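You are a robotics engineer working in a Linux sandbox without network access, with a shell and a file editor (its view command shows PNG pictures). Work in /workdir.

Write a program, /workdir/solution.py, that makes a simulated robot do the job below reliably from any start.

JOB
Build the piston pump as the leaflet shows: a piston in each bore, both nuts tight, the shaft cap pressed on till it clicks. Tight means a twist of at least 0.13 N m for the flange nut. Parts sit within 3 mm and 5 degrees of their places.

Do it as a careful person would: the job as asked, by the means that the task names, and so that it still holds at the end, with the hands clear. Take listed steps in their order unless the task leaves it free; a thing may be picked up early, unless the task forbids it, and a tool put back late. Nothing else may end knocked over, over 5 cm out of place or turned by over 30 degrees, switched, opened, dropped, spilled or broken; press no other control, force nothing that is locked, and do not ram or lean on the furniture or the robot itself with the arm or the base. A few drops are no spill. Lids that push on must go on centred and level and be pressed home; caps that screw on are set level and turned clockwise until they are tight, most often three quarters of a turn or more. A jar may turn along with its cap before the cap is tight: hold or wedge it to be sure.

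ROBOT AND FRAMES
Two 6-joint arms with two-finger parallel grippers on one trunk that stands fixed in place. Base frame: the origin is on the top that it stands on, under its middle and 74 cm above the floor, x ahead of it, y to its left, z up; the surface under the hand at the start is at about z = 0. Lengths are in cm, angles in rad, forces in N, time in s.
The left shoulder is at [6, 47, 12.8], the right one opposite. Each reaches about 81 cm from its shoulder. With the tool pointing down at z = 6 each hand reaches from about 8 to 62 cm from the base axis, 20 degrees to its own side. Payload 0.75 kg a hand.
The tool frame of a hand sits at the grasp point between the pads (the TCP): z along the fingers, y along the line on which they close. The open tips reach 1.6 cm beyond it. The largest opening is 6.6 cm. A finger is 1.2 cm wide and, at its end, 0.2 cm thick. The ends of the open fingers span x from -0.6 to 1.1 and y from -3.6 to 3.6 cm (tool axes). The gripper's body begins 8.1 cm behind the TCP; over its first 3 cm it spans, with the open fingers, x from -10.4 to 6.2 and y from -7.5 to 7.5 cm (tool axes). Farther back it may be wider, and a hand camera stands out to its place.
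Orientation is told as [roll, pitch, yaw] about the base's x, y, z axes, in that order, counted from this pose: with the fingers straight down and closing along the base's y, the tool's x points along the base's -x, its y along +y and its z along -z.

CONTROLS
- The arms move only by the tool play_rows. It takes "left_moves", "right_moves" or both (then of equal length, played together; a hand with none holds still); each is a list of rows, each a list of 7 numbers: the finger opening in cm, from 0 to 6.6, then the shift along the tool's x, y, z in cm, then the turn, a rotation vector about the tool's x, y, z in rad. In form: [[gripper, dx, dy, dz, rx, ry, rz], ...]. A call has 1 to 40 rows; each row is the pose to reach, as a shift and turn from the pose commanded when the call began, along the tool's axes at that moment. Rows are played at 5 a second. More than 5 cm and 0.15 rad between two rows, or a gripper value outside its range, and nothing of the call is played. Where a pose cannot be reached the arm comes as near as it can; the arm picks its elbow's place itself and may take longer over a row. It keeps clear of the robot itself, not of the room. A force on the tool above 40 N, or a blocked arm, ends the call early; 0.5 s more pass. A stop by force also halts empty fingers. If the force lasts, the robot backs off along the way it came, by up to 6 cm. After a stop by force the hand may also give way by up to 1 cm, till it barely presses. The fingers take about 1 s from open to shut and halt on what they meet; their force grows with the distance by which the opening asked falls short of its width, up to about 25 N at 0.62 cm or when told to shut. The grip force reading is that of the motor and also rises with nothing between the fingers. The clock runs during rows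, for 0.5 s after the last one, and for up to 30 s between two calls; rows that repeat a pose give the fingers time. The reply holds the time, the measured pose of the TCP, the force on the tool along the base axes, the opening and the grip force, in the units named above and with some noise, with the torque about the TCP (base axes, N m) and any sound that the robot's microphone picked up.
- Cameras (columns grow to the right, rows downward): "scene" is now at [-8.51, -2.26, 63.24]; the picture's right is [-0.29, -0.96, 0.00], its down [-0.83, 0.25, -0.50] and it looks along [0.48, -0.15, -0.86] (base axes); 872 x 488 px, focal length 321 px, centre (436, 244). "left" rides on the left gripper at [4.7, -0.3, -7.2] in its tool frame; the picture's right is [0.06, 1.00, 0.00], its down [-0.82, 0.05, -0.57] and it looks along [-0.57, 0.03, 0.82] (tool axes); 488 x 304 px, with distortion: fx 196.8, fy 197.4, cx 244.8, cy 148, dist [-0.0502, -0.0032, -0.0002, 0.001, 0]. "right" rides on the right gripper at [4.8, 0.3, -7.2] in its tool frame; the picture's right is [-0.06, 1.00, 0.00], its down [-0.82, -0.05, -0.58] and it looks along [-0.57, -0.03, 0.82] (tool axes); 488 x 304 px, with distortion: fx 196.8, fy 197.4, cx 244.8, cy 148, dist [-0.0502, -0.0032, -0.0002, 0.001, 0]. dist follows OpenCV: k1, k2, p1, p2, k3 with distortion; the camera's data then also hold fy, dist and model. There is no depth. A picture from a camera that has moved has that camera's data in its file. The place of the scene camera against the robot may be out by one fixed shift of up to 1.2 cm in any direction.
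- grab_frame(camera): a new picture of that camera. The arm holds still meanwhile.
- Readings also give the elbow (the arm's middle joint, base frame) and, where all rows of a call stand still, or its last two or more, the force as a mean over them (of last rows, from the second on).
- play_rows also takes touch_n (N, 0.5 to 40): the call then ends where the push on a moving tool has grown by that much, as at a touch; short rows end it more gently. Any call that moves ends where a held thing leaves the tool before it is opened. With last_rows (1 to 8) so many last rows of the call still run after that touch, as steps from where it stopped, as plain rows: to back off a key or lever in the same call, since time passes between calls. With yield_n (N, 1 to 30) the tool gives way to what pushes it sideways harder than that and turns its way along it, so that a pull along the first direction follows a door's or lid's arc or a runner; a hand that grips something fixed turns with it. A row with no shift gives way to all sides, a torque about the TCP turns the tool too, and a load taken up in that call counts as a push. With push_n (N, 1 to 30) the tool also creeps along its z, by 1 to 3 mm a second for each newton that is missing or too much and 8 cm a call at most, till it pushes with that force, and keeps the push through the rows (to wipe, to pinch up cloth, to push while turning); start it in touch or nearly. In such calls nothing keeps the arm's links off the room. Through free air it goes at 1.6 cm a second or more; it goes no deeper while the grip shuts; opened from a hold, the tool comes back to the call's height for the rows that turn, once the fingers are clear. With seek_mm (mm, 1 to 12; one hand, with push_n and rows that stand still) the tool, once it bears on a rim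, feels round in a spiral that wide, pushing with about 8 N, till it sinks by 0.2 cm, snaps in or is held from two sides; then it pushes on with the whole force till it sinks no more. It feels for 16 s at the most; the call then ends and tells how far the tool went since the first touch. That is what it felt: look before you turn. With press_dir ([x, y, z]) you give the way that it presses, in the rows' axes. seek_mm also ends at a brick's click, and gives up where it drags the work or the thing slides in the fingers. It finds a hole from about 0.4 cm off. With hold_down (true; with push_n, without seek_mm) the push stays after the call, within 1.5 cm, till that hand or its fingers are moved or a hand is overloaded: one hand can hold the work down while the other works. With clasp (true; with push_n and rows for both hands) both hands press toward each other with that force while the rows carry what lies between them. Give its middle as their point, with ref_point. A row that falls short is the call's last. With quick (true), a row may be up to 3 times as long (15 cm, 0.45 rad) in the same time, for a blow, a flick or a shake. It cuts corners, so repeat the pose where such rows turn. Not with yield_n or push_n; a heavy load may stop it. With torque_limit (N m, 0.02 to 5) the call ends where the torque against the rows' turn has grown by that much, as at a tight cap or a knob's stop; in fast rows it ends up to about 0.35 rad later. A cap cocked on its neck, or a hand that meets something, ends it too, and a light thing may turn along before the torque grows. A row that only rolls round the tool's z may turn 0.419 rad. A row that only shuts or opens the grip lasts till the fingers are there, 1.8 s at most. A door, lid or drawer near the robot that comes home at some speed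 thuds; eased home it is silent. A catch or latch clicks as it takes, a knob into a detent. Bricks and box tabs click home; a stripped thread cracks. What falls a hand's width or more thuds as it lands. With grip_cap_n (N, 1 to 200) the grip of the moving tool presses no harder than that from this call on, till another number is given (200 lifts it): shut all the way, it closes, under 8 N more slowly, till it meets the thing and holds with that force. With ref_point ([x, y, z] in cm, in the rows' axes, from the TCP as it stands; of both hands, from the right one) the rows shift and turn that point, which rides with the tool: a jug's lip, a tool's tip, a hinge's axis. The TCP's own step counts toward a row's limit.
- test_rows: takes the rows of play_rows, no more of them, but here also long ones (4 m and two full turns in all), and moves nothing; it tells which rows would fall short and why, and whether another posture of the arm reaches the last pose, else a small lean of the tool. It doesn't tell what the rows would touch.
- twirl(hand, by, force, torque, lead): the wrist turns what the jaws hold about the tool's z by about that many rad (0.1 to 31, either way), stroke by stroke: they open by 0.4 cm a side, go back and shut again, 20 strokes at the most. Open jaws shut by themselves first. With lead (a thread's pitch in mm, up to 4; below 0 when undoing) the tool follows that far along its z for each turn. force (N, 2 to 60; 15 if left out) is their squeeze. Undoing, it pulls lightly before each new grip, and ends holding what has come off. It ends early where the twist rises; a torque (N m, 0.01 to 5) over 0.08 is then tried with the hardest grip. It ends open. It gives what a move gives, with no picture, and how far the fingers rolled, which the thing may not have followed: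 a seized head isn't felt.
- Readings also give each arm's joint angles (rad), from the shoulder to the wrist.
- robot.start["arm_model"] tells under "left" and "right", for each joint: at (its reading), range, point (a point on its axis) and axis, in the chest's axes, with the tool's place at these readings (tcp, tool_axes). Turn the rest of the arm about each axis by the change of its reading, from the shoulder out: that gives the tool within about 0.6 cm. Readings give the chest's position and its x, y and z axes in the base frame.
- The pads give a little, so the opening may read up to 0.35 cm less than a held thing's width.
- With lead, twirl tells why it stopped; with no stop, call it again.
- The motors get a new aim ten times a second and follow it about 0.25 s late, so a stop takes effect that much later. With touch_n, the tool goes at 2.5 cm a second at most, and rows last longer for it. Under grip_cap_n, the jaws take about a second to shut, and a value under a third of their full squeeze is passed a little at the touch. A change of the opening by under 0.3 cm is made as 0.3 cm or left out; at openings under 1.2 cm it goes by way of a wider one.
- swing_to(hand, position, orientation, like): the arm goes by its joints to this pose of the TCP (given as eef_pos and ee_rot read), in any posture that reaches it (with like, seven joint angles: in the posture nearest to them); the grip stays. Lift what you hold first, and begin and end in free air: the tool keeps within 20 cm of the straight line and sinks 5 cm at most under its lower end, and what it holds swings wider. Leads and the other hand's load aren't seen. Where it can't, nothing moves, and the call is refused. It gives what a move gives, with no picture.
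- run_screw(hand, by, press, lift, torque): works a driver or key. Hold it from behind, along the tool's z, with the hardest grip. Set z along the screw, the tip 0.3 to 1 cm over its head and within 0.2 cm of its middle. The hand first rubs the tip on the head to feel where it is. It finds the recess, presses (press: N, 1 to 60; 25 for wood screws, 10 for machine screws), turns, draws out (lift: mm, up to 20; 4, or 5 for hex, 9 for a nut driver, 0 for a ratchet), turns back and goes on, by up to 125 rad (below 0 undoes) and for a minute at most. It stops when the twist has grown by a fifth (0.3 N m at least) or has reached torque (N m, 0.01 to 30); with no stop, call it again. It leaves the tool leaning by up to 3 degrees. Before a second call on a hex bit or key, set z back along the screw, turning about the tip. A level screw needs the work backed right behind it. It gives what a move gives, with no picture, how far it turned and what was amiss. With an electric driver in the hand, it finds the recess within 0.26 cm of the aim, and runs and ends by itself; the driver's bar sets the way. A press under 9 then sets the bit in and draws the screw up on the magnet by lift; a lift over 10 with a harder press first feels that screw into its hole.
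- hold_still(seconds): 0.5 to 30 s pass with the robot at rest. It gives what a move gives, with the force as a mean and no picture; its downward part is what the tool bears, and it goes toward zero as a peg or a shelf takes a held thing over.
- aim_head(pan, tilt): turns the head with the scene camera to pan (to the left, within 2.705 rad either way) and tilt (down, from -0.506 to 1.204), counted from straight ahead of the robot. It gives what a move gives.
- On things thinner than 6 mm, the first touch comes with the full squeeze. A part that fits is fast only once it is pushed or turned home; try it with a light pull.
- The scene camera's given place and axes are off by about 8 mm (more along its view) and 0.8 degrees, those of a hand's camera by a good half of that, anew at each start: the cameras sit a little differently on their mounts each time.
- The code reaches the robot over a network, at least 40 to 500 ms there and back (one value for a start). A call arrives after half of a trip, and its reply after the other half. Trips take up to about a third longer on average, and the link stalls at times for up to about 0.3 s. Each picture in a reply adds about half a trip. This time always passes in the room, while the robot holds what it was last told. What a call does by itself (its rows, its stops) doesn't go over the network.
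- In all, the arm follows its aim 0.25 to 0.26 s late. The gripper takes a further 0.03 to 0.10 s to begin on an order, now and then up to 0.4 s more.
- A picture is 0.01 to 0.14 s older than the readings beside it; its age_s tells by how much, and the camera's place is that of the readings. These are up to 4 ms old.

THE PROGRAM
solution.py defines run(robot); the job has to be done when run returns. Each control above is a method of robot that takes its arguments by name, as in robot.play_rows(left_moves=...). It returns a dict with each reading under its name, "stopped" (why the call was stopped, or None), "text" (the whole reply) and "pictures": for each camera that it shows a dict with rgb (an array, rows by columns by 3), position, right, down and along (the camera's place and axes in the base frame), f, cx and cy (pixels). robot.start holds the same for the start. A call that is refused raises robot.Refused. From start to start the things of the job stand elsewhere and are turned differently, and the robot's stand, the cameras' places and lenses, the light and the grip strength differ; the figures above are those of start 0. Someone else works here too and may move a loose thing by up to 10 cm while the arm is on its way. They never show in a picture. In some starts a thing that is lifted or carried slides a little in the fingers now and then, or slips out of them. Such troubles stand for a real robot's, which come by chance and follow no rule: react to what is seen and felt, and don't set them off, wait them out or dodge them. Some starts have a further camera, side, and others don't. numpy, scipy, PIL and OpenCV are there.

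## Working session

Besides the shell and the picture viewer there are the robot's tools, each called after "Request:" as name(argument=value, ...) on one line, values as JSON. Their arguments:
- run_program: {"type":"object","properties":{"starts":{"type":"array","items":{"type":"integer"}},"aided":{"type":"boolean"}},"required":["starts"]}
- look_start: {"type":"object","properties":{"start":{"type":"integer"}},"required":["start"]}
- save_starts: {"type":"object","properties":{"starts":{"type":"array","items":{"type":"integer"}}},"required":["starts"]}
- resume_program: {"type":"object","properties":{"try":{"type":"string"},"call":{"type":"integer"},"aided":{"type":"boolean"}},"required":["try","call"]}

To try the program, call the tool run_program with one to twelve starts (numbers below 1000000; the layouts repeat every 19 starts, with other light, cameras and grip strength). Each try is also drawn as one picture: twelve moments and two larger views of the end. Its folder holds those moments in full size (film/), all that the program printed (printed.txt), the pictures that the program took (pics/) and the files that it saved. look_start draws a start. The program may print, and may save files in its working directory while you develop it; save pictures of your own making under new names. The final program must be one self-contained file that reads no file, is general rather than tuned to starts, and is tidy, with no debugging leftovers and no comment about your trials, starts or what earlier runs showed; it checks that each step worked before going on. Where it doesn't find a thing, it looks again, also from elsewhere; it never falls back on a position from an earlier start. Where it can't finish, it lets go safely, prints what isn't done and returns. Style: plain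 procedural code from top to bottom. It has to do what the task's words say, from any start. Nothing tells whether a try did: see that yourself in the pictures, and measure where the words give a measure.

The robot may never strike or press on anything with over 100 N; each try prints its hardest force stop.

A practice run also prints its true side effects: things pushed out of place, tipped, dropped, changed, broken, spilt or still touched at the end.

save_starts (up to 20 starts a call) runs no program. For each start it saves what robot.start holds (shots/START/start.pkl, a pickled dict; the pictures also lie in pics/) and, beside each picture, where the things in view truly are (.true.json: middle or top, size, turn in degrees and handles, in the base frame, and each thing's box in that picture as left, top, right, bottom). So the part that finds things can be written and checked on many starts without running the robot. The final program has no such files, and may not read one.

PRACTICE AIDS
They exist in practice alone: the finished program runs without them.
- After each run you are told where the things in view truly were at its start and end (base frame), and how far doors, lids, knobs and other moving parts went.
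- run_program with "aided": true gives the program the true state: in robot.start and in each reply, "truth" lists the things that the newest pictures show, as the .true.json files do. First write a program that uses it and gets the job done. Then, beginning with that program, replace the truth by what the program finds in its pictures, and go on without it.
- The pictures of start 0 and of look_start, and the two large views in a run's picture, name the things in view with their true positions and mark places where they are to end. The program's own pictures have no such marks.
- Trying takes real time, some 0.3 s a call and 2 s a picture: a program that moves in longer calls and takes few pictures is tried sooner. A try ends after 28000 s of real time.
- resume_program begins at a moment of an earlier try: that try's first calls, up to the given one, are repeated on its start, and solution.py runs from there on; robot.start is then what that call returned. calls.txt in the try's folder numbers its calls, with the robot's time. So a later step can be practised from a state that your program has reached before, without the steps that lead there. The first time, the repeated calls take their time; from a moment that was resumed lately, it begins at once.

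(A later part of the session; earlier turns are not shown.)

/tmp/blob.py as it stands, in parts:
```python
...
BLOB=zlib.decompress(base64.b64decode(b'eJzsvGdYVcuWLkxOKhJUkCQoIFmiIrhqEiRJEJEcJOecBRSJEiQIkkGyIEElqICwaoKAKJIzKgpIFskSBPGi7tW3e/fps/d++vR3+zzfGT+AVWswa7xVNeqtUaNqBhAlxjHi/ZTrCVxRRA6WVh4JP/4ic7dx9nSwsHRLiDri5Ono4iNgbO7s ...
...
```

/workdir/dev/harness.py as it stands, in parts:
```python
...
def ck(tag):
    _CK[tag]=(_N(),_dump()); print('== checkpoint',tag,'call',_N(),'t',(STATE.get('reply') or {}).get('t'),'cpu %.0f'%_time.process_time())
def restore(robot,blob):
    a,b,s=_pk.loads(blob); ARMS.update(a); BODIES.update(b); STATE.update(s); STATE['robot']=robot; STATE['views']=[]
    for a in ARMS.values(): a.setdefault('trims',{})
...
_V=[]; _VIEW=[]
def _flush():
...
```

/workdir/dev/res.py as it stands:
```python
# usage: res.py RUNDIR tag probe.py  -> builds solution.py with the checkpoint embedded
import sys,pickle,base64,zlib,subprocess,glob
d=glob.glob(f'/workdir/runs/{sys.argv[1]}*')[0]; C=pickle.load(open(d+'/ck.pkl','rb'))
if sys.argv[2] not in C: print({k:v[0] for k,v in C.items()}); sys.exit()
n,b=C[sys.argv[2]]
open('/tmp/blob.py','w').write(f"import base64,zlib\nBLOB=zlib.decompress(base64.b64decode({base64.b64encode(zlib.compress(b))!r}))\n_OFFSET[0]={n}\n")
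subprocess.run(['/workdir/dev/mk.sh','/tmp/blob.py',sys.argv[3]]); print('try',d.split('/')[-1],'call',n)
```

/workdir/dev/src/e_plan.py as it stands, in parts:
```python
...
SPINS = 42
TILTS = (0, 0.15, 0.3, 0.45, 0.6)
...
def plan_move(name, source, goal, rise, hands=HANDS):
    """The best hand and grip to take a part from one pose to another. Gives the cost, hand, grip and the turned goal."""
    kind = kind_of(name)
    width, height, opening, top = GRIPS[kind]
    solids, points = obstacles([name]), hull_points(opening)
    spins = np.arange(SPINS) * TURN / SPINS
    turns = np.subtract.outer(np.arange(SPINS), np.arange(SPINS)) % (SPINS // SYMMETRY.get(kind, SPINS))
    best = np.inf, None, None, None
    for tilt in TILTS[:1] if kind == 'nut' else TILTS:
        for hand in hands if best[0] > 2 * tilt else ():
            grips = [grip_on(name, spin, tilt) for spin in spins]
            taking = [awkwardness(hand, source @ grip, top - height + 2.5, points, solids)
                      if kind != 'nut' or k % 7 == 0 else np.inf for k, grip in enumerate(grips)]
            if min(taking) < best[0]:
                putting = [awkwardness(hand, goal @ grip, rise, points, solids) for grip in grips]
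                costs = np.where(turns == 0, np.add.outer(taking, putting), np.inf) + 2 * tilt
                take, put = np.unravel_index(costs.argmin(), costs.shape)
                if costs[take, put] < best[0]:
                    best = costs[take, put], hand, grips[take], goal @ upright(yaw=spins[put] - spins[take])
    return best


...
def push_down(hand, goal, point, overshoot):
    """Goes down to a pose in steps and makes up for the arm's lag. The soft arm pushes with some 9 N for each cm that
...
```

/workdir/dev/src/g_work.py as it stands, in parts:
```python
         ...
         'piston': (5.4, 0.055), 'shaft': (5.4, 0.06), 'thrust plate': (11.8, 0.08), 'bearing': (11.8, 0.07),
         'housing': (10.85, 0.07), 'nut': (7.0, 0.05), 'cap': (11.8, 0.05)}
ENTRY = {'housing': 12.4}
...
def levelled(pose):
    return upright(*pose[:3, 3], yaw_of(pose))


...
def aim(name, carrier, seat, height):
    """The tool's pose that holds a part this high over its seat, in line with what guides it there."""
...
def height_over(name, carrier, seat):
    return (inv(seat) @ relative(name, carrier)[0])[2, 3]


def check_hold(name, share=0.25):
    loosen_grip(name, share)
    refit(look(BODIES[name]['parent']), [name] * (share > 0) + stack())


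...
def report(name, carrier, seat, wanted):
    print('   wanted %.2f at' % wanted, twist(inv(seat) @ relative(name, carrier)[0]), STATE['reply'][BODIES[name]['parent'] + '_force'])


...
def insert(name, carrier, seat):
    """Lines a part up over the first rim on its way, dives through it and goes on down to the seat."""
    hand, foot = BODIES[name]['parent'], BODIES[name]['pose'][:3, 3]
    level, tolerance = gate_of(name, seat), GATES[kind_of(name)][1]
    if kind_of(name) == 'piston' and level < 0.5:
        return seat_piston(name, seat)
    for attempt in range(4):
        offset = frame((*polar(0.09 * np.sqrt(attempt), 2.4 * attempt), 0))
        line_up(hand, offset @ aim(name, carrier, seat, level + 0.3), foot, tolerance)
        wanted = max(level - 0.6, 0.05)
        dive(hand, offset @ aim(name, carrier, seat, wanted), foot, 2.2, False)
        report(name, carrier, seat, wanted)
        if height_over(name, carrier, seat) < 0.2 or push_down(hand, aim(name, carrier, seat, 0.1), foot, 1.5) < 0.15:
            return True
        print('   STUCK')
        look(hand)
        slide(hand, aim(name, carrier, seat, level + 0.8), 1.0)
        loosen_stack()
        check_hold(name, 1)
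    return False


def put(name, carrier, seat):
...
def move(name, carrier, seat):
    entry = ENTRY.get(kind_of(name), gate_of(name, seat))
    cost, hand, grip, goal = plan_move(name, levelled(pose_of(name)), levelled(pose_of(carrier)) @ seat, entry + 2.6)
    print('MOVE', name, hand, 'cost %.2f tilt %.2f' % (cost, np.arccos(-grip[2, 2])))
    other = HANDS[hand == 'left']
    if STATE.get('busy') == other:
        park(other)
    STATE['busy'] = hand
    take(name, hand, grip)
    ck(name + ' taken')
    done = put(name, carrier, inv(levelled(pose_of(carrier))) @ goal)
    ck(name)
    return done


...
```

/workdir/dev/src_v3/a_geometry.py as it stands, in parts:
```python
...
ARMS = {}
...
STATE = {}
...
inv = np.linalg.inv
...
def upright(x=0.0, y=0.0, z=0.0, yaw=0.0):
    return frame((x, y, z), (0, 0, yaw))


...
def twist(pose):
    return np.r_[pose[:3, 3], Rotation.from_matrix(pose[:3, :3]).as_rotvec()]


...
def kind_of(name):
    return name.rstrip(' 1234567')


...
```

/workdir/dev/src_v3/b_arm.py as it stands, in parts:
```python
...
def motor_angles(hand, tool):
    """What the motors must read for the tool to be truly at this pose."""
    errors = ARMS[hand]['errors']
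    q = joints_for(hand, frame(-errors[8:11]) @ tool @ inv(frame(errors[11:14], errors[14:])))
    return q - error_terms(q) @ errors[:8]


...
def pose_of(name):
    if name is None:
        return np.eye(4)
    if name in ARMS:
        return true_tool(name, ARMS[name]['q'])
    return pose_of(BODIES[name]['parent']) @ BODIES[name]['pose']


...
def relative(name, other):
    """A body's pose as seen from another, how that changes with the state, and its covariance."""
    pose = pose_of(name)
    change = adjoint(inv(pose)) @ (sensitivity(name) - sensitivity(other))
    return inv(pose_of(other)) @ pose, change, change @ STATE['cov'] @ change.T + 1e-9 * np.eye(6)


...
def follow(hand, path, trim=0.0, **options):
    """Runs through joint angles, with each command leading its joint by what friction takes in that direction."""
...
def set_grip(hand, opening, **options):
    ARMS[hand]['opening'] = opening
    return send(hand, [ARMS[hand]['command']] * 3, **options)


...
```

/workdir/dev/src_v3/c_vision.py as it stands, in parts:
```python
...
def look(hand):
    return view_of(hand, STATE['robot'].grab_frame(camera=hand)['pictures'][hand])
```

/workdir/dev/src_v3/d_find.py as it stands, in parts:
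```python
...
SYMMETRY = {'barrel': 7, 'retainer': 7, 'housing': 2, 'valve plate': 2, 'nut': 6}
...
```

```bash
cd /workdir/runs/041_start0; grep "PUSH\|checkpoint\|piston . \[\|retainer \[\|rests\|wanted\|STUCK\|MOVE\|STOP\|TEXT" printed.txt | cut -c1-150 | grep -v "over\|taken" | head -150
```

```text
MOVE piston 4 left cost 0.04 tilt 0.00
   wanted 2.30 at [-0.127 -0.168  2.46   0.012 -0.042 -0.001] [0.4, -1.1, 7.5]
   PUSH 1.64 0.8 [-0.2 -0.6 20.3] [0. 0. 0.] [-0.6, -1.3, 7.8]
   PUSH 1.23 1.04 [ 0.2 -0.6 13.6] [ 0.015  0.039 -0.238] [0.5, -3.9, 9.2]
   PUSH 0.56 1.11 [ 0.3 -0.7  6.7] [ 0.003  0.076 -0.315] [1.7, -3.5, 9.5]
   PUSH 0 1.05 [-0.  -0.7 -0.8] [-0.015  0.12  -0.378] [1.0, -4.6, 8.9]
   rests at [-0.104 -0.039 -0.081  0.019 -0.033  0.   ] {'base': np.True_, 'piston 4': np.True_, 'retainer': np.True_, 'barrel': np.True_}
== checkpoint piston 4 call 326 t 500.7 cpu 2
   PUSH 1.08 0.8 [-0.3 -0.7 14. ] [0. 0. 0.] [1.5, -4.1, 9.0]
   PUSH 0.6 1.0 [ 0.9 -0.7  8.7] [ 0.016  0.04  -0.196] [-0.8, 0.1, 8.6]
   PUSH 0.07 1.15 [-0.5 -0.4  2. ] [-0.036  0.08  -0.353] [-0.1, 2.3, 6.1]
   PUSH 0 0.63 [ 0.1 -0.5  0.9] [-0.003  0.105 -0.431] [0.8, -2.7, 9.6]
   PUSH 0 0.72 [ 0.2 -0.9 -0.4] [-0.008  0.134 -0.632] [0.4, -4.8, 16.2]
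    piston 4 [ 1.325  1.732  1.02  -0.01   0.003  0.   ]
    retainer [-0.028  0.133  4.965 -0.018 -0.094 -2.712]
== checkpoint pressed 4 call 337 t 518.7 cpu 2
MOVE piston 5 left cost 0.31 tilt 0.15
   wanted 2.30 at [-0.085 -0.102  2.496  0.002 -0.037  0.001] [2.1, -2.5, 5.6]
   PUSH 1.56 0.8 [-0.3 -0.8 18.6] [0. 0. 0.] [0.8, -3.3, 7.0]
   PUSH 1.06 0.98 [-0.4 -0.8 12. ] [ 0.015  0.048 -0.179] [0.8, -2.5, 5.1]
   PUSH 0.4 1.07 [ 0.7 -0.9  5.6] [ 0.038  0.097 -0.268] [0.4, -2.2, 5.8]
   PUSH 0 0.92 [ 0.3 -0.8 -1.1] [-0.005  0.148 -0.362] [1.1, -3.1, 6.0]
   rests at [-0.053  0.026 -0.071  0.02  -0.036  0.   ] {'base': np.True_, 'piston 5': np.True_, 'retainer': np.True_, 'barrel': np.True_}
== checkpoint piston 5 call 360 t 559.3 cpu 4
   PUSH 0.87 0.8 [-0.5 -1.2  9. ] [0. 0. 0.] [1.0, -4.5, 6.4]
   PUSH 0.1 0.82 [-0.1 -0.4  3.2] [ 0.033  0.074 -0.018] [-0.1, -3.6, 5.1]
   PUSH 0 0.47 [ 0.4 -0.6 -0.5] [ 0.039  0.101 -0.15 ] [1.2, -5.8, 9.8]
    piston 5 [-1.857 -0.84   1.049 -0.009  0.004  0.   ]
    retainer [-0.05   0.117  4.964 -0.012 -0.086 -2.693]
== checkpoint pressed 5 call 369 t 573.6 cpu 4
MOVE piston 6 left cost 0.42 tilt 0.15
   wanted 2.30 at [-0.168 -0.018  2.538  0.019 -0.041 -0.   ] [1.4, -1.8, 6.6]
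   PUSH 1.61 0.8 [-0.3 -1.3 17.2] [0. 0. 0.] [1.0, -3.4, 5.2]
   PUSH 0.92 0.87 [-0.1 -1.3 11.8] [ 0.015  0.078 -0.072] [1.0, -3.1, 6.3]
   PUSH 0.38 1.03 [ 0.  -1.4  4.4] [ 0.019  0.158 -0.226] [1.3, -5.6, 7.5]
   PUSH 0 0.7 [-0.1 -0.5 -1.1] [ 0.017  0.243 -0.26 ] [-0.7, -1.5, 3.4]
   rests at [-0.033  0.164 -0.043  0.071 -0.055 -0.   ] {'base': np.True_, 'piston 6': np.True_, 'retainer': np.True_, 'barrel': np.True_}
== checkpoint piston 6 call 391 t 611.0 cpu 6
   PUSH 1.03 0.8 [ 0.1 -0.6 12.6] [0. 0. 0.] [1.9, -4.7, 7.5]
   PUSH 0.46 0.94 [ 0.1 -0.6  7.4] [-0.004  0.035 -0.14 ] [0.4, -3.5, 8.3]
   PUSH 0 1.04 [ 0.1 -0.8 -0.3] [-0.008  0.073 -0.305] [3.5, -7.5, 13.8]
    piston 6 [ 1.335 -1.554  1.066 -0.011  0.004 -0.   ]
    retainer [ 0.063  0.191  4.953 -0.056 -0.08  -2.688]
== checkpoint pressed 6 call 401 t 629.6 cpu 6
MOVE piston 7 left cost 0.61 tilt 0.00
   wanted 2.30 at [-0.002 -0.118  2.483  0.041 -0.009 -0.003] [-1.1, 1.8, 5.4]
   PUSH 1.65 0.8 [-0.2 -0.7 19. ] [0. 0. 0.] [0.5, -2.6, 6.0]
   PUSH 1.1 0.95 [-0.1 -0.4 12.1] [ 0.014  0.043 -0.151] [0.0, -2.9, 5.2]
   PUSH 0.41 1.02 [ 0.5 -0.5  6.1] [ 0.018  0.07  -0.22 ] [-0.7, -1.4, 5.4]
   PUSH 0 0.95 [ 0.3 -0.7  0.2] [-0.013  0.098 -0.338] [0.5, -3.4, 5.5]
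   rests at [ 0.045 -0.128  0.039  0.016 -0.023 -0.   ] {'base': np.True_, 'piston 7': np.True_, 'retainer': np.True_, 'barrel': np.True_}
== checkpoint piston 7 call 424 t 672.9 cpu 8
   PUSH 1.23 0.8 [-0.  -0.  15.4] [0. 0. 0.] [0.2, -1.0, 5.4]
   PUSH 0.74 0.99 [-0.7 -0.   7.5] [ 0.002  0.001 -0.187] [1.8, -3.2, 5.2]
   PUSH 0 0.93 [-0.5 -0.1  1.2] [ 0.042  0.001 -0.189] [-1.6, 0.3, 5.4]
   PUSH 0 0.53 [-0.5 -0.4 -0.4] [ 0.074  0.009 -0.413] [-1.4, -0.9, 13.0]
    piston 7 [-0.452  2.117  1.044 -0.005  0.003 -0.   ]
    retainer [ 0.028  0.119  4.953 -0.056 -0.089 -2.665]
== checkpoint pressed 7 call 434 t 692.3 cpu 9
MOVE shaft right cost 0.34 tilt 0.15
   wanted 3.80 at [-0.031 -0.042  3.86   0.008  0.003 -0.   ] [0.5, 1.3, 1.9]
   PUSH 2.96 0.8 [-0.5  0.  31. ] [0. 0. 0.] [3.7, 7.8, -0.3]
   PUSH 2.3 0.88 [-0.4  0.5 21.3] [ 0.029 -0.001 -0.082] [3.1, 10.7, 2.0]
   PUSH 1.33 0.8 [ 0.2  0.2 12.7] [ 0.053 -0.03   0.   ] [3.8, 9.9, 2.9]
   PUSH 0.47 0.8 [-0.1 -0.1  6.7] [ 0.043 -0.045  0.   ] [3.1, 9.7, 1.7]
   PUSH 0 0.79 [-0.2  0.3  2.7] [ 0.047 -0.037 -0.121] [1.8, 8.5, 3.8]
   PUSH 0 0.71 [-0.4  0.3 -0.8] [ 0.059 -0.058 -0.435] [1.1, 8.2, 5.2]
   rests at [ 0.021 -0.011 -0.029  0.01  -0.002  0.002] {'base': np.True_, 'shaft': np.True_, 'retainer': np.True_, 'barrel': np.True_}
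== checkpoint shaft call 464 t 753.1 cpu 10
MOVE thrust plate left cost 0.58 tilt 0.00
   wanted 5.35 at [ 0.078 -0.116  5.45   0.015  0.005 -0.001] [0.7, -1.6, 2.0]
   PUSH 4.55 0.8 [ 0.1 -0.4 46.9] [0. 0. 0.] [3.7, -9.9, 1.6]
   PUSH 3.89 0.88 [-0.1  0.2 38.2] [-0.005  0.023 -0.084] [3.6, -10.2, 1.2]
   PUSH 3.02 0.84 [ 0.3  0.2 32.2] [ 0.002  0.013 -0.042] [3.0, -10.1, 0.9]
   PUSH 2.42 0.96 [-0.9 -0.2 21.6] [-0.016  0.004 -0.159] [2.5, -6.3, 0.3]
   PUSH 1.36 0.81 [ 0.8 -0.1 13.8] [ 0.036  0.018 -0.007] [0.4, -1.0, 1.5]
   PUSH 0.58 0.81 [-0.2  0.1  6. ] [-0.014  0.024 -0.015] [1.1, -1.8, 0.7]
   PUSH 0 0.63 [-0.5 -0.   0.2] [-0.002  0.017 -0.029] [-0.7, -1.2, 0.6]
   rests at [ 0.083 -0.079 -0.083  0.002 -0.004  0.   ] {'base': np.True_, 'thrust plate': np.True_, 'retainer': False, 'barrel': np.True_, 'shaft': n
== checkpoint thrust plate call 490 t 805.3 cpu 12
MOVE bearing right cost 2.37 tilt 0.00
   wanted 4.75 at [ 0.061 -0.099  5.115  0.013  0.004 -0.002] [0.6, 1.4, 5.7]
   PUSH 4.22 0.8 [ 0.8  0.9 46.8] [0. 0. 0.] [0.3, -0.7, 7.9]
   PUSH 3.88 1.08 [ 0.3  0.3 46.5] [-0.047 -0.052 -0.28 ] [2.9, 9.4, 9.5]
   PUSH 3.85 1.5 [ 0.5  0.7 42.5] [-0.047 -0.052 -0.743] [1.6, 3.5, 14.8]
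   PUSH 3.45 1.5 [ 0.4  0.9 38.3] [-0.079 -0.096 -0.982] [3.1, 4.9, 15.2]
   PUSH 3.03 1.5 [ 0.1  0.3 32. ] [-0.104 -0.153 -1.209] [0.1, -1.2, 11.3]
   PUSH 2.4 1.5 [ 0.2  0.6 26.2] [-0.109 -0.168 -1.311] [0.8, 2.5, 13.2]
   PUSH 1.82 1.5 [-0.1  0.4 19.2] [-0.119 -0.201 -1.442] [0.0, 0.0, 10.2]
   PUSH 1.12 1.5 [ 0.1  0.6 15.5] [-0.115 -0.223 -1.501] [2.1, 4.9, 14.6]
   PUSH 0.75 1.5 [ 0.4  0.3 10.6] [-0.119 -0.257 -1.758] [1.2, 4.2, 14.3]
   PUSH 0.26 1.5 [-0.2 -0.4  4.7] [-0.142 -0.272 -1.944] [2.3, 6.5, 14.1]
   PUSH 0 1.5 [0.1 0.1 1. ] [-0.13  -0.246 -2.074] [0.8, 3.1, 13.9]
   PUSH 0 1.5 [ 0.3  0.3 -1.4] [-0.136 -0.252 -2.285] [1.5, 4.0, 16.2]
   rests at [ 0.001 -0.047 -0.038  0.004  0.002 -0.011] {'base': np.True_, 'bearing': np.True_, 'retainer': False, 'barrel': np.True_, 'shaft': np.Tru
== checkpoint bearing call 521 t 870.6 cpu 14
```

```bash
cd /workdir/dev; python3 - <<'E'
s=open('src/g_work.py').read()
s=s.replace("'housing': (10.85, 0.07)","'housing': (11.0, 0.07)")
s=s.replace("push_down(hand, aim(name, carrier, seat, 0.1), foot, 1.5) < 0.15","push_down(hand, aim(name, carrier, seat, 0.1), foot, 3.2 if kind_of(name) in ('piston', 'bearing') else 1.5) < 0.15")
open('src/g_work.py','w').write(s)
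E
cat > p3.py <<'E'
def main(robot):
    restore(robot,BLOB); _V.append(1)
    move('housing','base',upright(z=4))
    _flush()
E
python3 res.py 041 'bearing' p3.py
```

```text
try 041_start0 call 521
```

Request:
resume_program(try="041_start0", call=521)

```text
start 0: the program ran to its end; ended at 937 s after 32 calls; force stops 0; side effects: none; picture: runs/042_start0/film.png
truly, at the start (base frame, cm): valve plate middle [43.1, 32.2, 2.7], turned -99.0 degrees; cylinder barrel middle [9.4, -13.6, 2.5], turned -91.0 degrees; guide collar middle [19.4, -20.8, 1.9], turned -91.0 degrees; retainer plate middle [41.8, 23.8, 2.6], turned -99.0 degrees; piston middle [5.6, 26.7, 3.6], turned -106.0 degrees; piston middle [4.5, 22.9, 3.6], turned -106.0 degrees; piston middle [3.4, 19.0, 3.6], turned -106.0 degrees; piston middle [2.3, 15.2, 3.6], turned -106.0 degrees; piston middle [8.9, 23.7, 3.6], turned -106.0 degrees; piston middle [7.8, 19.9, 3.6], turned -106.0 degrees; piston middle [6.7, 16.0, 3.6], turned -106.0 degrees; drive shaft middle [19.2, -31.8, 6.6], turned -91.0 degrees; thrust plate middle [40.5, 15.4, 2.7], turned -99.0 degrees; shaft bearing middle [19.1, -26.3, 1.8], turned -91.0 degrees; pump housing middle [31.3, -31.8, 4.9], turned -99.0 degrees; flange nut middle [14.6, -20.7, 1.9], turned -91.0 degrees
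truly, at the end (base frame, cm): cylinder barrel middle [23.5, 0.0, 7.1], turned -89.0 degrees; guide collar middle [23.5, -0.1, 9.3], turned -89.0 degrees; retainer plate middle [23.5, -0.1, 9.8], turned -141.0 degrees; piston middle [25.5, 0.4, 8.1], turned -79.0 degrees; piston middle [21.5, 0.4, 8.1], turned -81.0 degrees; piston middle [23.5, -2.2, 8.1], turned -81.0 degrees; piston middle [6.7, 16.1, 3.6], turned -93.0 degrees; drive shaft middle [23.5, 0.0, 11.0], turned -75.0 degrees; thrust plate middle [23.5, 0.0, 10.7], turned -103.0 degrees; pump housing middle [23.5, 0.1, 8.9], turned -90.0 degrees; flange nut middle [14.6, -20.7, 1.9], turned -92.0 degrees; flange nut middle [14.5, -25.7, 1.9], turned -92.0 degrees; shaft cap middle [14.2, -30.7, 2.2], turned -92.0 degrees; piston holder middle [5.9, 20.5, 1.5], turned -106.0 degrees; shaft holder middle [17.1, -26.3, 2.0], turned -92.0 degrees; plate holder middle [41.8, 24.0, 1.4], turned -99.0 degrees
 -0.004 -0.005 -0.007]
== checkpoint housing taken call 529 t 885.5 cpu 2
  travel 530 miss [0.134 0.252 0.6  ] lead [ -8   1 -44  10  12  -1] [-4.5, -9.4, -10.3]
  look 531
    fit housing      0.67/0.72 [ 0.005 -0.001 -0.007 -0.    -0.    -0.001]
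    fit base         0.74/0.06 [ 0.054  0.079 -0.008  0.002 -0.001  0.002]
    dive 532 [-2.5  0.7 -4.9] rot [7. 0. 4.] n 3 trim [ 3.  4. -8. -2.  3. 12.]
  look 533
    fit housing      0.65/0.72 [ 0.002 -0.003  0.001 -0.    -0.    -0.001]
    fit base         0.74/0.06 [-0.02   0.042  0.002  0.001  0.001  0.   ]
== checkpoint housing over call 533 t 893.4 cpu 2
  look 535
    fit housing      0.66/0.72 [-0.001 -0.    -0.001  0.     0.     0.001]
    fit base         0.74/0.08 [-0.008  0.04  -0.004  0.001  0.     0.001]
    dive 536 [-1.5  0.5 -3.5] rot [10. -0.  8.] n 4 trim [ 2.  2. -8. -0.  2.  8.]
    dive 537 [-0.9  0.9 -1.8] rot [3. 2. 8.] n 5 trim [  1.   2. -10.   1.   3.   5.]
    dive 538 [-1.2  1.9 -1.3] rot [ 5. -3.  2.] n 6 trim [ -0.   2. -10.   1.   2.   4.]
    dive 539 [-0.9  1.7 -0.6] rot [ 3. -4.  1.] n 7 trim [ -1.   2. -10.   1.   1.   3.]
    dive 540 [-0.5  1.2 -1.7] rot [ 4. -3.  2.] n 8 trim [ -1.   1. -10.   1.   1.   2.]
    dive 541 [-0.6  0.8 -0.8] rot [ 2. -2.  1.] n 9 trim [ -2.   1. -11.   1.   1.   1.]
    dive 542 [ 0.  -0.1 -0.5] rot [-2.  3.  1.] n 9 trim [ -2.   1. -11.   1.   1.   1.]
   wanted 6.40 at [-0.009 -0.025  6.35  -0.002 -0.002 -0.001] [-0.5, 1.6, -1.2]
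   PUSH 5.45 0.8 [ 0.3 -0.9 51.9] [0. 0. 0.] [-0.7, -1.9, -3.8]
   PUSH 4.39 0.8 [ 0.   0.1 42.7] [-0.021  0.055  0.   ] [2.8, 4.2, -1.5]
   PUSH 3.47 0.8 [ 0.   0.3 32.8] [-0.023  0.046  0.   ] [1.7, 1.1, -0.6]
   PUSH 2.48 0.8 [-0.4 -0.2 25.5] [-0.026  0.027  0.   ] [1.7, 6.6, -3.3]
   PUSH 1.75 0.84 [ 0.3  0.3 16.4] [ 0.001  0.04  -0.043] [0.0, 0.7, -1.6]
   PUSH 0.84 0.8 [-0.1  0.5  8.1] [-0.019  0.024  0.   ] [0.1, 1.2, -1.3]
   PUSH 0.01 0.8 [-0.1  0.6  0.2] [-0.01  -0.004  0.   ] [-0.6, 0.0, 8.6]
  look 550
  grip 551 6.2 -> width 6.17 force 0.1 dq [ 1 -1  0 -2  0  1] [0.5, 0.5, 0.2]
  look 553
    fit base         0.72/0.26 [-0.022  0.009 -0.046  0.    -0.001 -0.   ]
    fit housing      0.65/0.39 [ 0.074 -0.066 -0.018 -0.012 -0.006  0.014]
    fit shaft        0.70/0.43 [ 0.015 -0.018  0.024  0.002  0.004 -0.001]
   rests at [ 0.063 -0.055 -0.    -0.011 -0.005  0.013] {'base': np.True_, 'housing': np.True_, 'retainer': False, 'barrel': False, 'shaft': np.True_}
== checkpoint housing call 553 t 936.4 cpu 3
```

```bash
cd /workdir/runs; python3 - <<'E'
a=[l.split() for l in open('041_start0/calls.txt') if l[0].isdigit()]; b=[l.split() for l in open('042_start0/calls.txt') if l[0].isdigit()]
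pa=pb=0
for x,y in zip(a,b):
    da,db=float(x[1])-pa,float(y[1])-pb; pa,pb=float(x[1]),float(y[1])
    if abs(da-db)>0.25: print(x,y,round(da,1),round(db,1))
E
grep -n -A12 "MOVE piston 7" 041_start0/printed.txt | cut -c1-170; grep -A22 "MOVE piston 7" 041_start0/printed.txt | tail -10| cut -c1-170; grep "fit\|dive\|grip" 042_start0/printed.txt | head -12 | cut -c1-150
```

```text
['358', '557.5', 's', 'play_rows'] ['358', '556.6', 's', 'play_rows'] 2.8 1.9
['408', '643.5', 's', 'play_rows'] ['408', '643.9', 's', 'play_rows'] 2.0 2.6
['422', '671.0', 's', 'play_rows'] ['422', '670.8', 's', 'play_rows'] 2.7 2.1
['435', '698.7', 's', 'play_rows'] ['435', '698.7', 's', 'play_rows'] 6.0 6.3
['471', '771.1', 's', 'play_rows'] ['471', '771.1', 's', 'play_rows'] 1.7 2.0
['488', '802.6', 's', 'play_rows'] ['488', '803.4', 's', 'play_rows'] 2.0 2.8
186:MOVE piston 7 left cost 0.61 tilt 0.00
187-  travel 402 miss [-0.089  0.19   0.02 ] lead [ -4 -33   6   1  -2  -3] [-0.4, -5.0, 0.1]
188-  look 403
189-    fit piston rack  0.80/0.60 [-0.047 -0.025 -0.037  0.001  0.003  0.001]
190-    fit piston 7     0.66/0.70 [ 0.012 -0.011 -0.034 -0.004  0.003 -0.001]
191-    dive 404 [ 0.3 -0.1  0.6] rot [ 4. -0.  1.] n 3 trim [-0. -2.  3. -1.  1.  1.]
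192-  look 405
193-    fit left fingers 0.91/1.00 [-0. -0. -0.  0. -0.  0.]
194-    fit piston rack  0.78/0.59 [-0.031 -0.038 -0.001 -0.001  0.002  0.002]
195-    fit piston 7     0.65/0.73 [ 0.028 -0.002 -0.027 -0.001 -0.001 -0.   ]
196-    dive 406 [ 0.4 -0.3  0.3] rot [-3. -1.  2.] n 4 trim [-1. -3.  4. -0.  0. -0.]
197-  grip 407 0 -> width 1.4 force 24.8 dq [ 1  1  2  0 -2  1] [0.4, -0.4, 6.5]
198-  look 409
    fit piston 7     0.61/0.94 [ 0.03   0.117 -0.061  0.027 -0.004 -0.   ]
== checkpoint piston 7 taken call 409 t 643.5 cpu 7
  travel 410 miss [-0.212 -0.281  0.022] lead [ -1  -6 -16   3   0   2] [-2.6, 9.0, -4.0]
  look 411
    fit piston 7     0.52/0.92 [-0.035 -0.014 -0.018 -0.005  0.012 -0.   ]
    fit base         0.74/0.68 [ 0.076  0.094  0.006  0.004 -0.003  0.001]
    fit retainer     0.75/0.43 [ 0.001 -0.022 -0.012  0.001 -0.002  0.   ]
    fit barrel       0.81/0.10 [ 0.039  0.02  -0.001  0.002 -0.002 -0.004]
    dive 412 [-0.3 -0.1 -0.9] rot [-1.  3.  3.] n 3 trim [-0.  3. -1. -0.  6.  1.]
  look 413
    fit housing      0.71/0.63 [ 0.05  -0.105  0.037 -0.     0.004  0.001]
    dive 524 [ 0.6 -0.6  0.8] rot [ 2.  3. -8.] n 1 trim [ 2.  0.  2.  0. -1. 10.]
    fit right fingers 0.96/1.00 [ 0.001  0.    -0.002  0.    -0.     0.   ]
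    fit housing      0.72/0.69 [-0.057  0.013  0.028  0.     0.004  0.001]
    dive 526 [-0.4 -0.3  0. ] rot [-2. -1.  0.] n 2 trim [ 4.  1.  1. -3. -1. 14.]
  grip 527 0 -> width 4.77 force 24.3 dq [ 3  2  1 -2 -1  4] [-2.0, -2.7, 7.1]
    fit housing      0.63/0.71 [ 0.014 -0.034  0.061 -0.004 -0.005 -0.007]
    fit housing      0.67/0.72 [ 0.005 -0.001 -0.007 -0.    -0.    -0.001]
    fit base         0.74/0.06 [ 0.054  0.079 -0.008  0.002 -0.001  0.002]
    dive 532 [-2.5  0.7 -4.9] rot [7. 0. 4.] n 3 trim [ 3.  4. -8. -2.  3. 12.]
    fit housing      0.65/0.72 [ 0.002 -0.003  0.001 -0.    -0.    -0.001]
    fit base         0.74/0.06 [-0.02   0.042  0.002  0.001  0.001  0.   ]
```

View /workdir/runs/042_start0/o535.jpg

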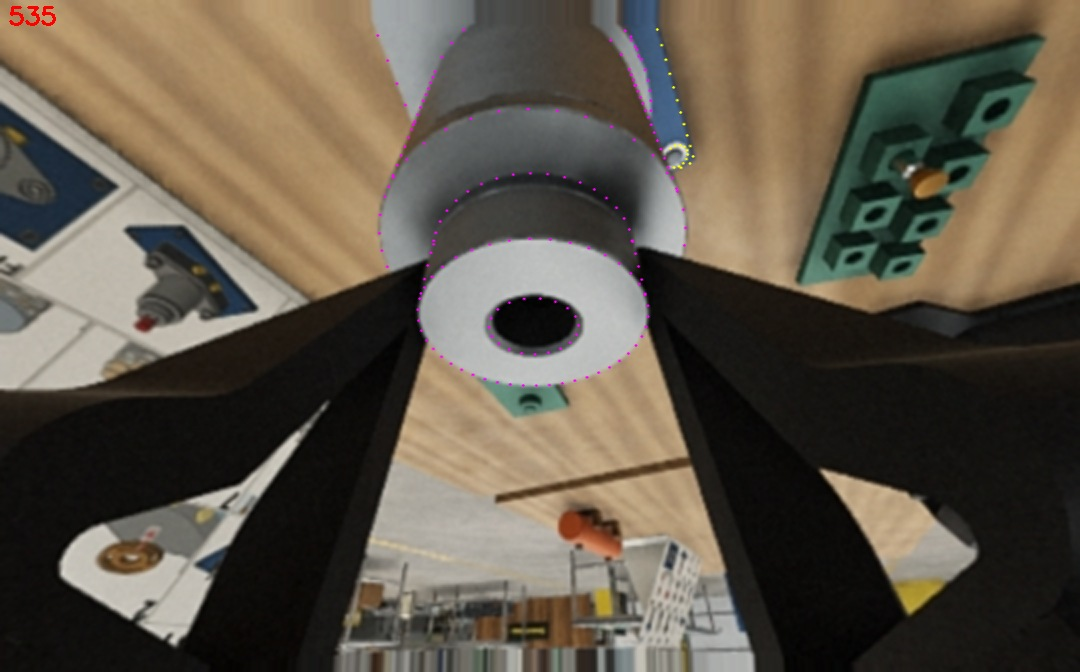

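```bash
cd /workdir/dev; python3 - <<'E'
s=open('src/e_plan.py').read()
s=s.replace("(SPINS // SYMMETRY.get(kind, SPINS))","(1 if kind == 'nut' else SPINS // SYMMETRY.get(kind, SPINS))")
s=s.replace("for tilt in TILTS[:1] if kind == 'nut' else TILTS:","for tilt in (0.2,) if kind == 'nut' else TILTS:")
s=s.replace("""                costs = np.where(turns""","""                if kind == 'nut':
                    putting = np.max([np.roll(putting, k) for k in range(8)], 0)
                if kind == 'housing':
                    putting = putting + 0.8 * np.abs(np.cos(spins))
                costs = np.where(turns""")
open('src/e_plan.py','w').write(s)
s=open('src/g_work.py').read()
s=s.replace("""        if height_over(name, carrier, seat) < 0.2 or""","""        if kind_of(name) in ('nut', 'cap'):
            push_down(hand, aim(name, carrier, seat, 0.1), foot, 0.8)
            return True
        if height_over(name, carrier, seat) < 0.2 or""")
s=s.replace("""    done = put(name, carrier, inv(levelled(pose_of(carrier))) @ goal)""","""    STATE['seat'] = inv(levelled(pose_of(carrier))) @ goal
    done = put(name, carrier, STATE['seat'])""")
open('src/g_work.py','w').write(s)
E
cat > p3.py <<'E'
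def main(robot):
    restore(robot,BLOB); _V.append(1)
    name='nut 1'
    move(name,'base',upright(6.8,0,5.2))
    seat=STATE['seat']; hand=STATE['busy']; arm=ARMS[hand]
    check_hold(name,1); report(name,'base',seat,0)
    for stroke in range(9):
        h=height_over(name,'base',seat)
        for a in np.radians(np.arange(10,61,10)):
            path=[motor_angles(hand,aim(name,'base',seat@upright(yaw=-b),h-0.4)) for b in np.linspace(a-np.radians(10),a,5)[1:]]
            r=follow(hand,path,arm['trim']['angles'])
            lag=(arm['command']-arm['q'])*1000
            print('  S',stroke,round(np.degrees(a)),twist(inv(seat)@relative(name,'base')[0]),lag.round().astype(int),r[hand+'_wrist_torque'],r[hand+'_force'],r[hand+'_width'])
            if abs(lag[5])>40: break
        look(hand)
        if abs(lag[5])>40: break
        h=height_over(name,'base',seat)
        set_grip(hand,2.8); look(hand)
        follow(hand,[motor_angles(hand,aim(name,'base',seat@upright(yaw=-b),h+0.1)) for b in np.linspace(a,0,12)[1:]],arm['trim']['angles'])
        print('  back',twist(inv(seat)@relative(name,'base')[0])); look(hand)
        set_grip(hand,0); ck('stroke %d'%stroke)
    _flush()
E
python3 res.py 042 'housing' p3.py
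```

```text
try 042_start0 call 553
```

Request:
resume_program(try="042_start0", call=553)

```text
start 0: the program ran to its end; ended at 1160 s after 133 calls; force stops 1, the hardest at 48 N; side effects: pump nut is still touched; picture: runs/043_start0/film.png
truly, at the start (base frame, cm): valve plate middle [43.1, 32.2, 2.7], turned -99.0 degrees; cylinder barrel middle [9.4, -13.6, 2.5], turned -91.0 degrees; guide collar middle [19.4, -20.8, 1.9], turned -91.0 degrees; retainer plate middle [41.8, 23.8, 2.6], turned -99.0 degrees; piston middle [5.6, 26.7, 3.6], turned -106.0 degrees; piston middle [4.5, 22.9, 3.6], turned -106.0 degrees; piston middle [3.4, 19.0, 3.6], turned -106.0 degrees; piston middle [2.3, 15.2, 3.6], turned -106.0 degrees; piston middle [8.9, 23.7, 3.6], turned -106.0 degrees; piston middle [7.8, 19.9, 3.6], turned -106.0 degrees; piston middle [6.7, 16.0, 3.6], turned -106.0 degrees; drive shaft middle [19.2, -31.8, 6.6], turned -91.0 degrees; thrust plate middle [40.5, 15.4, 2.7], turned -99.0 degrees; shaft bearing middle [19.1, -26.3, 1.8], turned -91.0 degrees; pump housing middle [31.3, -31.8, 4.9], turned -99.0 degrees; flange nut middle [14.6, -20.7, 1.9], turned -91.0 degrees
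truly, at the end (base frame, cm): valve plate middle [23.5, 0.0, 4.3], turned -88.0 degrees; cylinder barrel middle [23.5, 0.0, 7.1], turned -89.0 degrees; retainer plate middle [23.5, 0.0, 9.8], turned -140.0 degrees; piston middle [25.5, 0.5, 8.1], turned -79.0 degrees; piston middle [24.4, 1.9, 8.1], turned -107.0 degrees; piston middle [6.7, 16.1, 3.6], turned -93.0 degrees; drive shaft middle [23.4, 0.0, 11.0], turned -74.0 degrees; pump housing middle [23.4, 0.0, 8.9], turned -90.0 degrees; flange nut middle [23.5, -6.8, 6.6], turned 153.0 degrees; flange nut middle [14.5, -25.7, 1.9], turned -92.0 degrees; shaft cap middle [14.2, -30.7, 2.2], turned -92.0 degrees; shaft holder middle [17.1, -26.3, 2.0], turned -92.0 degrees; piston holder middle [5.9, 20.5, 1.5], turned -106.0 degrees; plate holder middle [41.8, 24.0, 1.4], turned -99.0 degrees; leaflet middle [61.1, 0.7, 13.3], turned -95.0 degrees
     0.009 -0.873] [ 8 11 -5 -7  0 10] [0.14, 0.01, 0.01] [-4.0, -10.1, 4.3] 1.63
  S 6 60 [-0.009  0.012  0.704  0.     0.005 -1.048] [ 7  9 -1 -5 -6  7] [0.29, 0.19, -0.01] [-3.4, -9.2, 4.4] 1.63
  look 657
  grip 658 2.8 -> width 2.83 force 0.0 dq [ 0  1 -2 -1  5  2] [-1.0, -2.5, -1.4]
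  look 659
  back [-0.051 -0.057  0.717 -0.007  0.002 -0.003]
  look 661
  grip 662 0 -> width 1.63 force 25.0 dq [ 0 -1  2  0 -4  0] [-2.7, -5.4, -0.3]
== checkpoint stroke 6 call 662 t 1120.9 cpu 3
  S 7 10 [-0.086  0.021  0.724  0.01   0.008 -0.168] [  5 -21   9  -3  -8  12] [-0.36, 0.27, 0.06] [3.4, 3.4, 6.6] 1.63
  S 7 20 [-0.108  0.021  0.738  0.007  0.009 -0.34 ] [  5 -22  11  -5 -10  15] [-0.33, 0.13, 0.06] [3.2, 3.9, 4.1] 1.63
  S 7 30 [-0.107  0.032  0.723  0.005  0.009 -0.522] [  6 -22  12  -5 -10   9] [-0.19, 0.41, 0.03] [3.3, 3.2, 4.8] 1.63
  S 7 40 [-0.101  0.03   0.699  0.004  0.011 -0.697] [ 6 12 10 -6 -8  8] [-0.33, 0.17, 0.01] [1.2, -1.2, 17.6] 1.63
  S 7 50 [-0.082  0.034  0.697  0.002  0.007 -0.87 ] [ 6  9  0 -5 -3 10] [-0.07, 0.03, 0.01] [-1.9, -6.9, 7.6] 1.63
  S 7 60 [-0.06   0.058  0.704 -0.001  0.002 -1.042] [  7   6   5  -6 -10  14] [0.21, -0.01, 0.04] [-3.4, -10.0, 4.2] 1.63
  look 669
  grip 670 2.8 -> width 2.83 force 0.1 dq [ 0  1 -2 -1  5  2] [-0.8, -3.3, -0.7]
  look 671
  back [-0.022 -0.099  0.745 -0.008  0.006 -0.004]
  look 673
  grip 674 0 -> width 1.63 force 25.0 dq [-1 -1  1  0 -4 -1] [-2.1, -5.9, 0.5]
== checkpoint stroke 7 call 674 t 1140.3 cpu 4
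  S 8 10 [-0.036  0.003  0.753  0.008  0.007 -0.171] [  6 -20   9  -4  -9  10] [-0.3, 0.43, 0.01] [3.1, 3.7, 5.1] 1.63
  S 8 20 [-0.032  0.008  0.749  0.007  0.007 -0.347] [  6 -21   9  -3 -10   8] [-0.27, 0.42, 0.06] [3.1, 4.3, 3.9] 1.63
  S 8 30 [-0.044  0.024  0.723  0.005  0.009 -0.518] [  7 -21   9  -5  -9  14] [-0.29, 0.22, 0.02] [1.8, 3.5, 4.0] 1.63
  S 8 40 [-0.035  0.03   0.709  0.002  0.007 -0.693] [  7  10  12  -6 -13  14] [-0.14, 0.12, 0.0] [-1.0, -3.2, 12.6] 1.63
  S 8 50 [-0.016 -0.013  0.706 -0.     0.007 -0.868] [ 8 11 -4 -8 -2 15] [0.08, 0.0, -0.01] [-3.5, -10.7, 5.5] 1.63
  S 8 60 [-0.014 -0.007  0.702  0.     0.008 -1.041] [ 8 11 -5 -7 -1 16] [0.12, -0.05, 0.07] [-3.9, -8.6, 4.8] 1.63
  look 681
  grip 682 2.8 -> width 2.83 force 0.0 dq [ 1  0 -1  0  5  2] [-0.8, -3.5, -1.2]
  look 683
  back [-0.043 -0.085  0.789 -0.004  0.001 -0.005]
  look 685
  grip 686 0 -> width 1.63 force 24.7 dq [ 0 -1  1  0 -1  0] [-4.1, -6.3, 0.2]
== checkpoint stroke 8 call 686 t 1159.6 cpu 4
```

```bash
cd /workdir/runs/043_start0; grep -v "fit \|look\|dive" printed.txt | cut -c1-170 | head -70
```

```text
MOVE nut 1 right cost 3.42 tilt 0.20
  travel 554 miss [-0.186 -0.463  1.514] lead [ -2 -33 -61 -13 134  20] [1.2, 4.4, -0.7]
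# 558 STOPPED stopped in row 8 (right hand): the force on the tool passed its limit at 48 N (the readings are from after the stop); the commanded pose is now the measured
  grip 563 0 -> width 1.81 force 24.8 dq [-1  1  2  4 -3 -4] [-0.9, -0.7, 9.1]
== checkpoint nut 1 taken call 565 t 961.1 cpu 1
  travel 566 miss [ 0.004 -0.082 -0.516] lead [ -4   6 -13   1   8  -7] [-3.5, -5.9, -3.0]
== checkpoint nut 1 over call 569 t 967.3 cpu 2
   wanted 1.20 at [-0.041 -0.045  1.202 -0.003  0.001 -0.003] [1.0, 0.5, 1.8]
   PUSH 0.31 0.8 [-0.2  0.4  8.1] [0. 0. 0.] [-0.4, -1.1, 15.7]
   PUSH 0.01 0.8 [-0.3  1.   6.6] [ 0.012 -0.025 -0.305] [-0.5, -2.5, 15.3]
   PUSH 0 0.8 [-0.4  1.1  5.7] [ 0.032 -0.086 -0.69 ] [-1.6, -2.1, 14.0]
   PUSH 0 0.8 [-0.6  1.2  4.8] [ 0.032 -0.086 -1.184] [-2.6, -2.5, 14.8]
   PUSH 0 0.8 [-0.6  1.3  4.8] [ 0.032 -0.086 -1.625] [-2.2, -1.9, 12.9]
== checkpoint nut 1 call 577 t 984.5 cpu 2
   wanted 0.00 at [-0.116  0.004  0.864 -0.008  0.051 -0.084] [-2.2, -1.9, 12.9]
  S 0 10 [-0.092  0.021  0.86   0.01   0.011 -0.178] [  6 -20   8  -5  -5   4] [-0.24, 0.21, -0.04] [3.9, 5.2, 4.2] 1.74
  S 0 20 [-0.066  0.042  0.85   0.012  0.006 -0.349] [  3 -21  10   2  -9   2] [-0.3, 0.27, 0.05] [4.1, 5.2, 3.9] 1.65
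  S 0 30 [-0.066  0.049  0.842  0.008  0.013 -0.522] [  7 -19   7  -6  -4  10] [-0.35, 0.3, 0.12] [4.1, 4.4, 4.5] 1.64
  S 0 40 [-0.051  0.043  0.851  0.011  0.01  -0.694] [ 5 14 -8  0 -5  8] [0.01, 0.11, 0.01] [-2.2, -11.5, 7.0] 1.64
  S 0 50 [-0.049  0.045  0.837  0.006  0.009 -0.87 ] [ 6 12 -5 -2  2  8] [0.17, 0.05, 0.05] [-1.5, -4.9, 3.3] 1.63
  S 0 60 [-0.054  0.063  0.814  0.006  0.011 -1.048] [ 5 12 -6 -1  4  4] [0.13, 0.18, 0.03] [-0.1, -5.0, 4.0] 1.63
  grip 586 2.8 -> width 2.83 force 0.1 dq [ 1 -1  1  0 -1  2] [0.4, 1.5, 0.7]
  back [-0.045 -0.189  0.797 -0.004  0.005 -0.003]
  grip 590 0 -> width 1.63 force 24.8 dq [-2  1 -2  1 -3 -2] [-2.1, -3.9, 0.3]
== checkpoint stroke 0 call 590 t 1004.4 cpu 2
  S 1 10 [-0.044 -0.005  0.814  0.006  0.005 -0.171] [  6 -22  12  -3 -13   9] [-0.36, 0.14, 0.05] [3.2, 3.6, 5.1] 1.63
  S 1 20 [-0.045 -0.002  0.81   0.009  0.005 -0.349] [  4 -21  10   1 -10   2] [-0.07, 0.33, 0.04] [3.5, 5.4, 1.0] 1.63
  S 1 30 [-0.014  0.015  0.794  0.007  0.008 -0.52 ] [  6 -20   8  -3  -9  10] [-0.33, 0.38, 0.07] [3.0, 4.0, 4.4] 1.63
  S 1 40 [-0.008  0.019  0.782  0.007  0.006 -0.696] [  5  12   9   0 -10   7] [-0.26, 0.17, 0.05] [-0.3, -3.1, 12.3] 1.63
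  S 1 50 [-0.013  0.012  0.788  0.006  0.006 -0.87 ] [ 5 11 -4  0 -2  6] [-0.04, 0.09, 0.04] [-1.0, -6.2, 6.4] 1.63
  S 1 60 [-0.009  0.018  0.786  0.007  0.005 -1.045] [ 4 11 -3  2 -2  5] [0.33, 0.0, 0.03] [-1.7, -7.5, 4.0] 1.63
  grip 598 2.8 -> width 2.83 force 0.1 dq [ 0  0 -1  0  4  2] [-1.7, -2.5, -0.9]
  back [-0.063 -0.161  0.827 -0.005  0.005 -0.007]
  grip 602 0 -> width 1.63 force 24.6 dq [-3  1 -1  1 -3 -4] [-1.4, -2.1, 0.7]
== checkpoint stroke 1 call 602 t 1023.9 cpu 2
  S 2 10 [-0.068  0.014  0.824  0.011  0.008 -0.174] [  4 -19   7  -1  -6   5] [-0.14, 0.19, 0.05] [4.0, 5.6, 0.1] 1.63
  S 2 20 [-0.067  0.029  0.818  0.011  0.011 -0.353] [  5 -18   5  -1  -2   0] [-0.33, 0.36, 0.04] [3.6, 6.1, 4.2] 1.63
  S 2 30 [-0.047  0.042  0.834  0.007  0.009 -0.516] [  6 -21  10  -4  -9  14] [-0.07, 0.09, 0.05] [3.2, 5.9, -0.8] 1.63
  S 2 40 [-0.039  0.056  0.821  0.008  0.008 -0.694] [ 6 12 10 -1 -9  9] [-0.22, 0.19, 0.02] [0.2, -2.8, 12.3] 1.63
  S 2 50 [-0.029  0.026  0.817  0.004  0.006 -0.87 ] [ 6 10 -2 -3 -3  8] [-0.02, 0.1, 0.03] [-1.5, -5.8, 6.8] 1.63
  S 2 60 [-0.018  0.039  0.815  0.004  0.004 -1.046] [ 5  9  0 -1 -6  5] [0.14, 0.0, 0.04] [-2.3, -8.2, 2.6] 1.63
  grip 610 2.8 -> width 2.83 force 0.1 dq [ 0 -2  1 -1  3  0] [-1.5, -2.6, -0.6]
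  back [-0.043 -0.176  0.816 -0.008  0.004 -0.004]
  grip 614 0 -> width 1.63 force 25.0 dq [-2  0 -2  1 -3 -4] [-2.9, -4.7, 0.5]
== checkpoint stroke 2 call 614 t 1043.4 cpu 3
  S 3 10 [-0.028 -0.004  0.844  0.004  0.004 -0.174] [  6 -23  13  -4 -15   7] [-0.29, 0.1, 0.02] [2.5, 3.5, 5.0] 1.63
  S 3 20 [-0.04   0.013  0.837  0.009  0.011 -0.34 ] [  6 -18   6  -5  -4  16] [-0.4, 0.17, 0.05] [3.2, 6.1, 3.9] 1.63
  S 3 30 [-0.07   0.025  0.812  0.005  0.011 -0.518] [  7 -21   8  -7  -7  15] [-0.16, -0.01, 0.06] [2.6, 5.6, 2.6] 1.63
  S 3 40 [-0.058  0.035  0.8    0.005  0.008 -0.699] [  6  10  11  -3 -10   5] [-0.18, 0.15, 0.03] [-0.2, -3.7, 13.1] 1.63
  S 3 50 [-0.032  0.022  0.807  0.002  0.007 -0.874] [ 7 10 -2 -5 -3  6] [0.0, 0.07, 0.01] [-0.7, -5.8, 6.2] 1.63
  S 3 60 [-0.023  0.028  0.805  0.003  0.004 -1.044] [ 6  9 -1 -2 -5  8] [0.14, 0.02, 0.04] [-1.5, -6.1, 4.7] 1.63
  grip 622 2.8 -> width 2.83 force 0.0 dq [ 1 -1  0  0  1  1] [-0.3, -3.5, -2.0]
  back [-0.051 -0.053  0.818 -0.005  0.003 -0.007]
  grip 626 0 -> width 1.63 force 25.0 dq [ 0 -2  2  0 -5  1] [-2.6, -3.4, 1.2]
== checkpoint stroke 3 call 626 t 1062.7 cpu 3
  S 4 10 [-0.076  0.004  0.814  0.008  0.005 -0.164] [  5 -22  11  -2 -11  15] [-0.28, 0.12, 0.05] [3.4, 4.0, 5.0] 1.63
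  S 4 20 [-0.081  0.008  0.808  0.007  0.009 -0.342] [  6 -21   9  -5  -8  14] [-0.29, 0.11, 0.03] [2.3, 3.7, 3.4] 1.63
  S 4 30 [-0.078  0.034  0.823  0.007  0.011 -0.516] [  6 -20   9  -5  -6  15] [-0.39, 0.23, 0.05] [3.3, 5.7, 3.9] 1.63
  S 4 40 [-0.081  0.046  0.809  0.005  0.011 -0.695] [ 6 12 10 -5 -8 10] [-0.14, 0.11, 0.02] [1.1, -2.3, 11.2] 1.63
  S 4 50 [-0.034  0.039  0.808  0.004  0.006 -0.872] [ 6 10 -2 -2 -3  6] [0.1, 0.02, 0.05] [-1.1, -6.3, 4.6] 1.63
  S 4 60 [-0.025  0.04   0.804  0.004  0.008 -1.044] [ 6 11 -3 -3 -1  9] [0.02, 0.07, 0.01] [-1.5, -7.6, 5.3] 1.63
  grip 634 2.8 -> width 2.83 force 0.1 dq [ 1  0 -2 -1  4  2] [-1.8, -3.2, -0.1]
  back [-0.087 -0.1    0.748 -0.004  0.003 -0.001]
  grip 638 0 -> width 1.63 force 24.9 dq [ 0 -1  1  1 -3  0] [-2.5, -3.4, 0.0]
== checkpoint stroke 4 call 638 t 1082.3 cpu 3
  S 5 10 [-0.119 -0.006  0.754  0.01   0.007 -0.17 ] [  3 -21  10  -1  -8   8] [-0.33, 0.2, 0.07] [2.9, 2.6, 4.4] 1.63
  S 5 20 [-0.115  0.004  0.749  0.008  0.008 -0.349] [  4 -21  10  -2  -8   4] [-0.05, 0.33, 0.06] [3.7, 5.2, -0.6] 1.63
  S 5 30 [-0.12   0.057  0.731  0.006  0.015 -0.521] [  7 -20   7  -8  -2  12] [-0.38, 0.19, 0.05] [3.8, 4.8, 5.0] 1.63
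  S 5 40 [-0.111  0.072  0.719  0.005  0.01  -0.69 ] [ 6 10 12 -5 -9 15] [-0.16, 0.1, 0.06] [-0.2, -1.1, 13.9] 1.63
  S 5 50 [-0.06   0.075  0.726  0.005  0.01  -0.868] [ 7 11  3 -4  3 11] [0.32, -0.06, 0.0] [-0.4, -3.1, 4.4] 1.63
```

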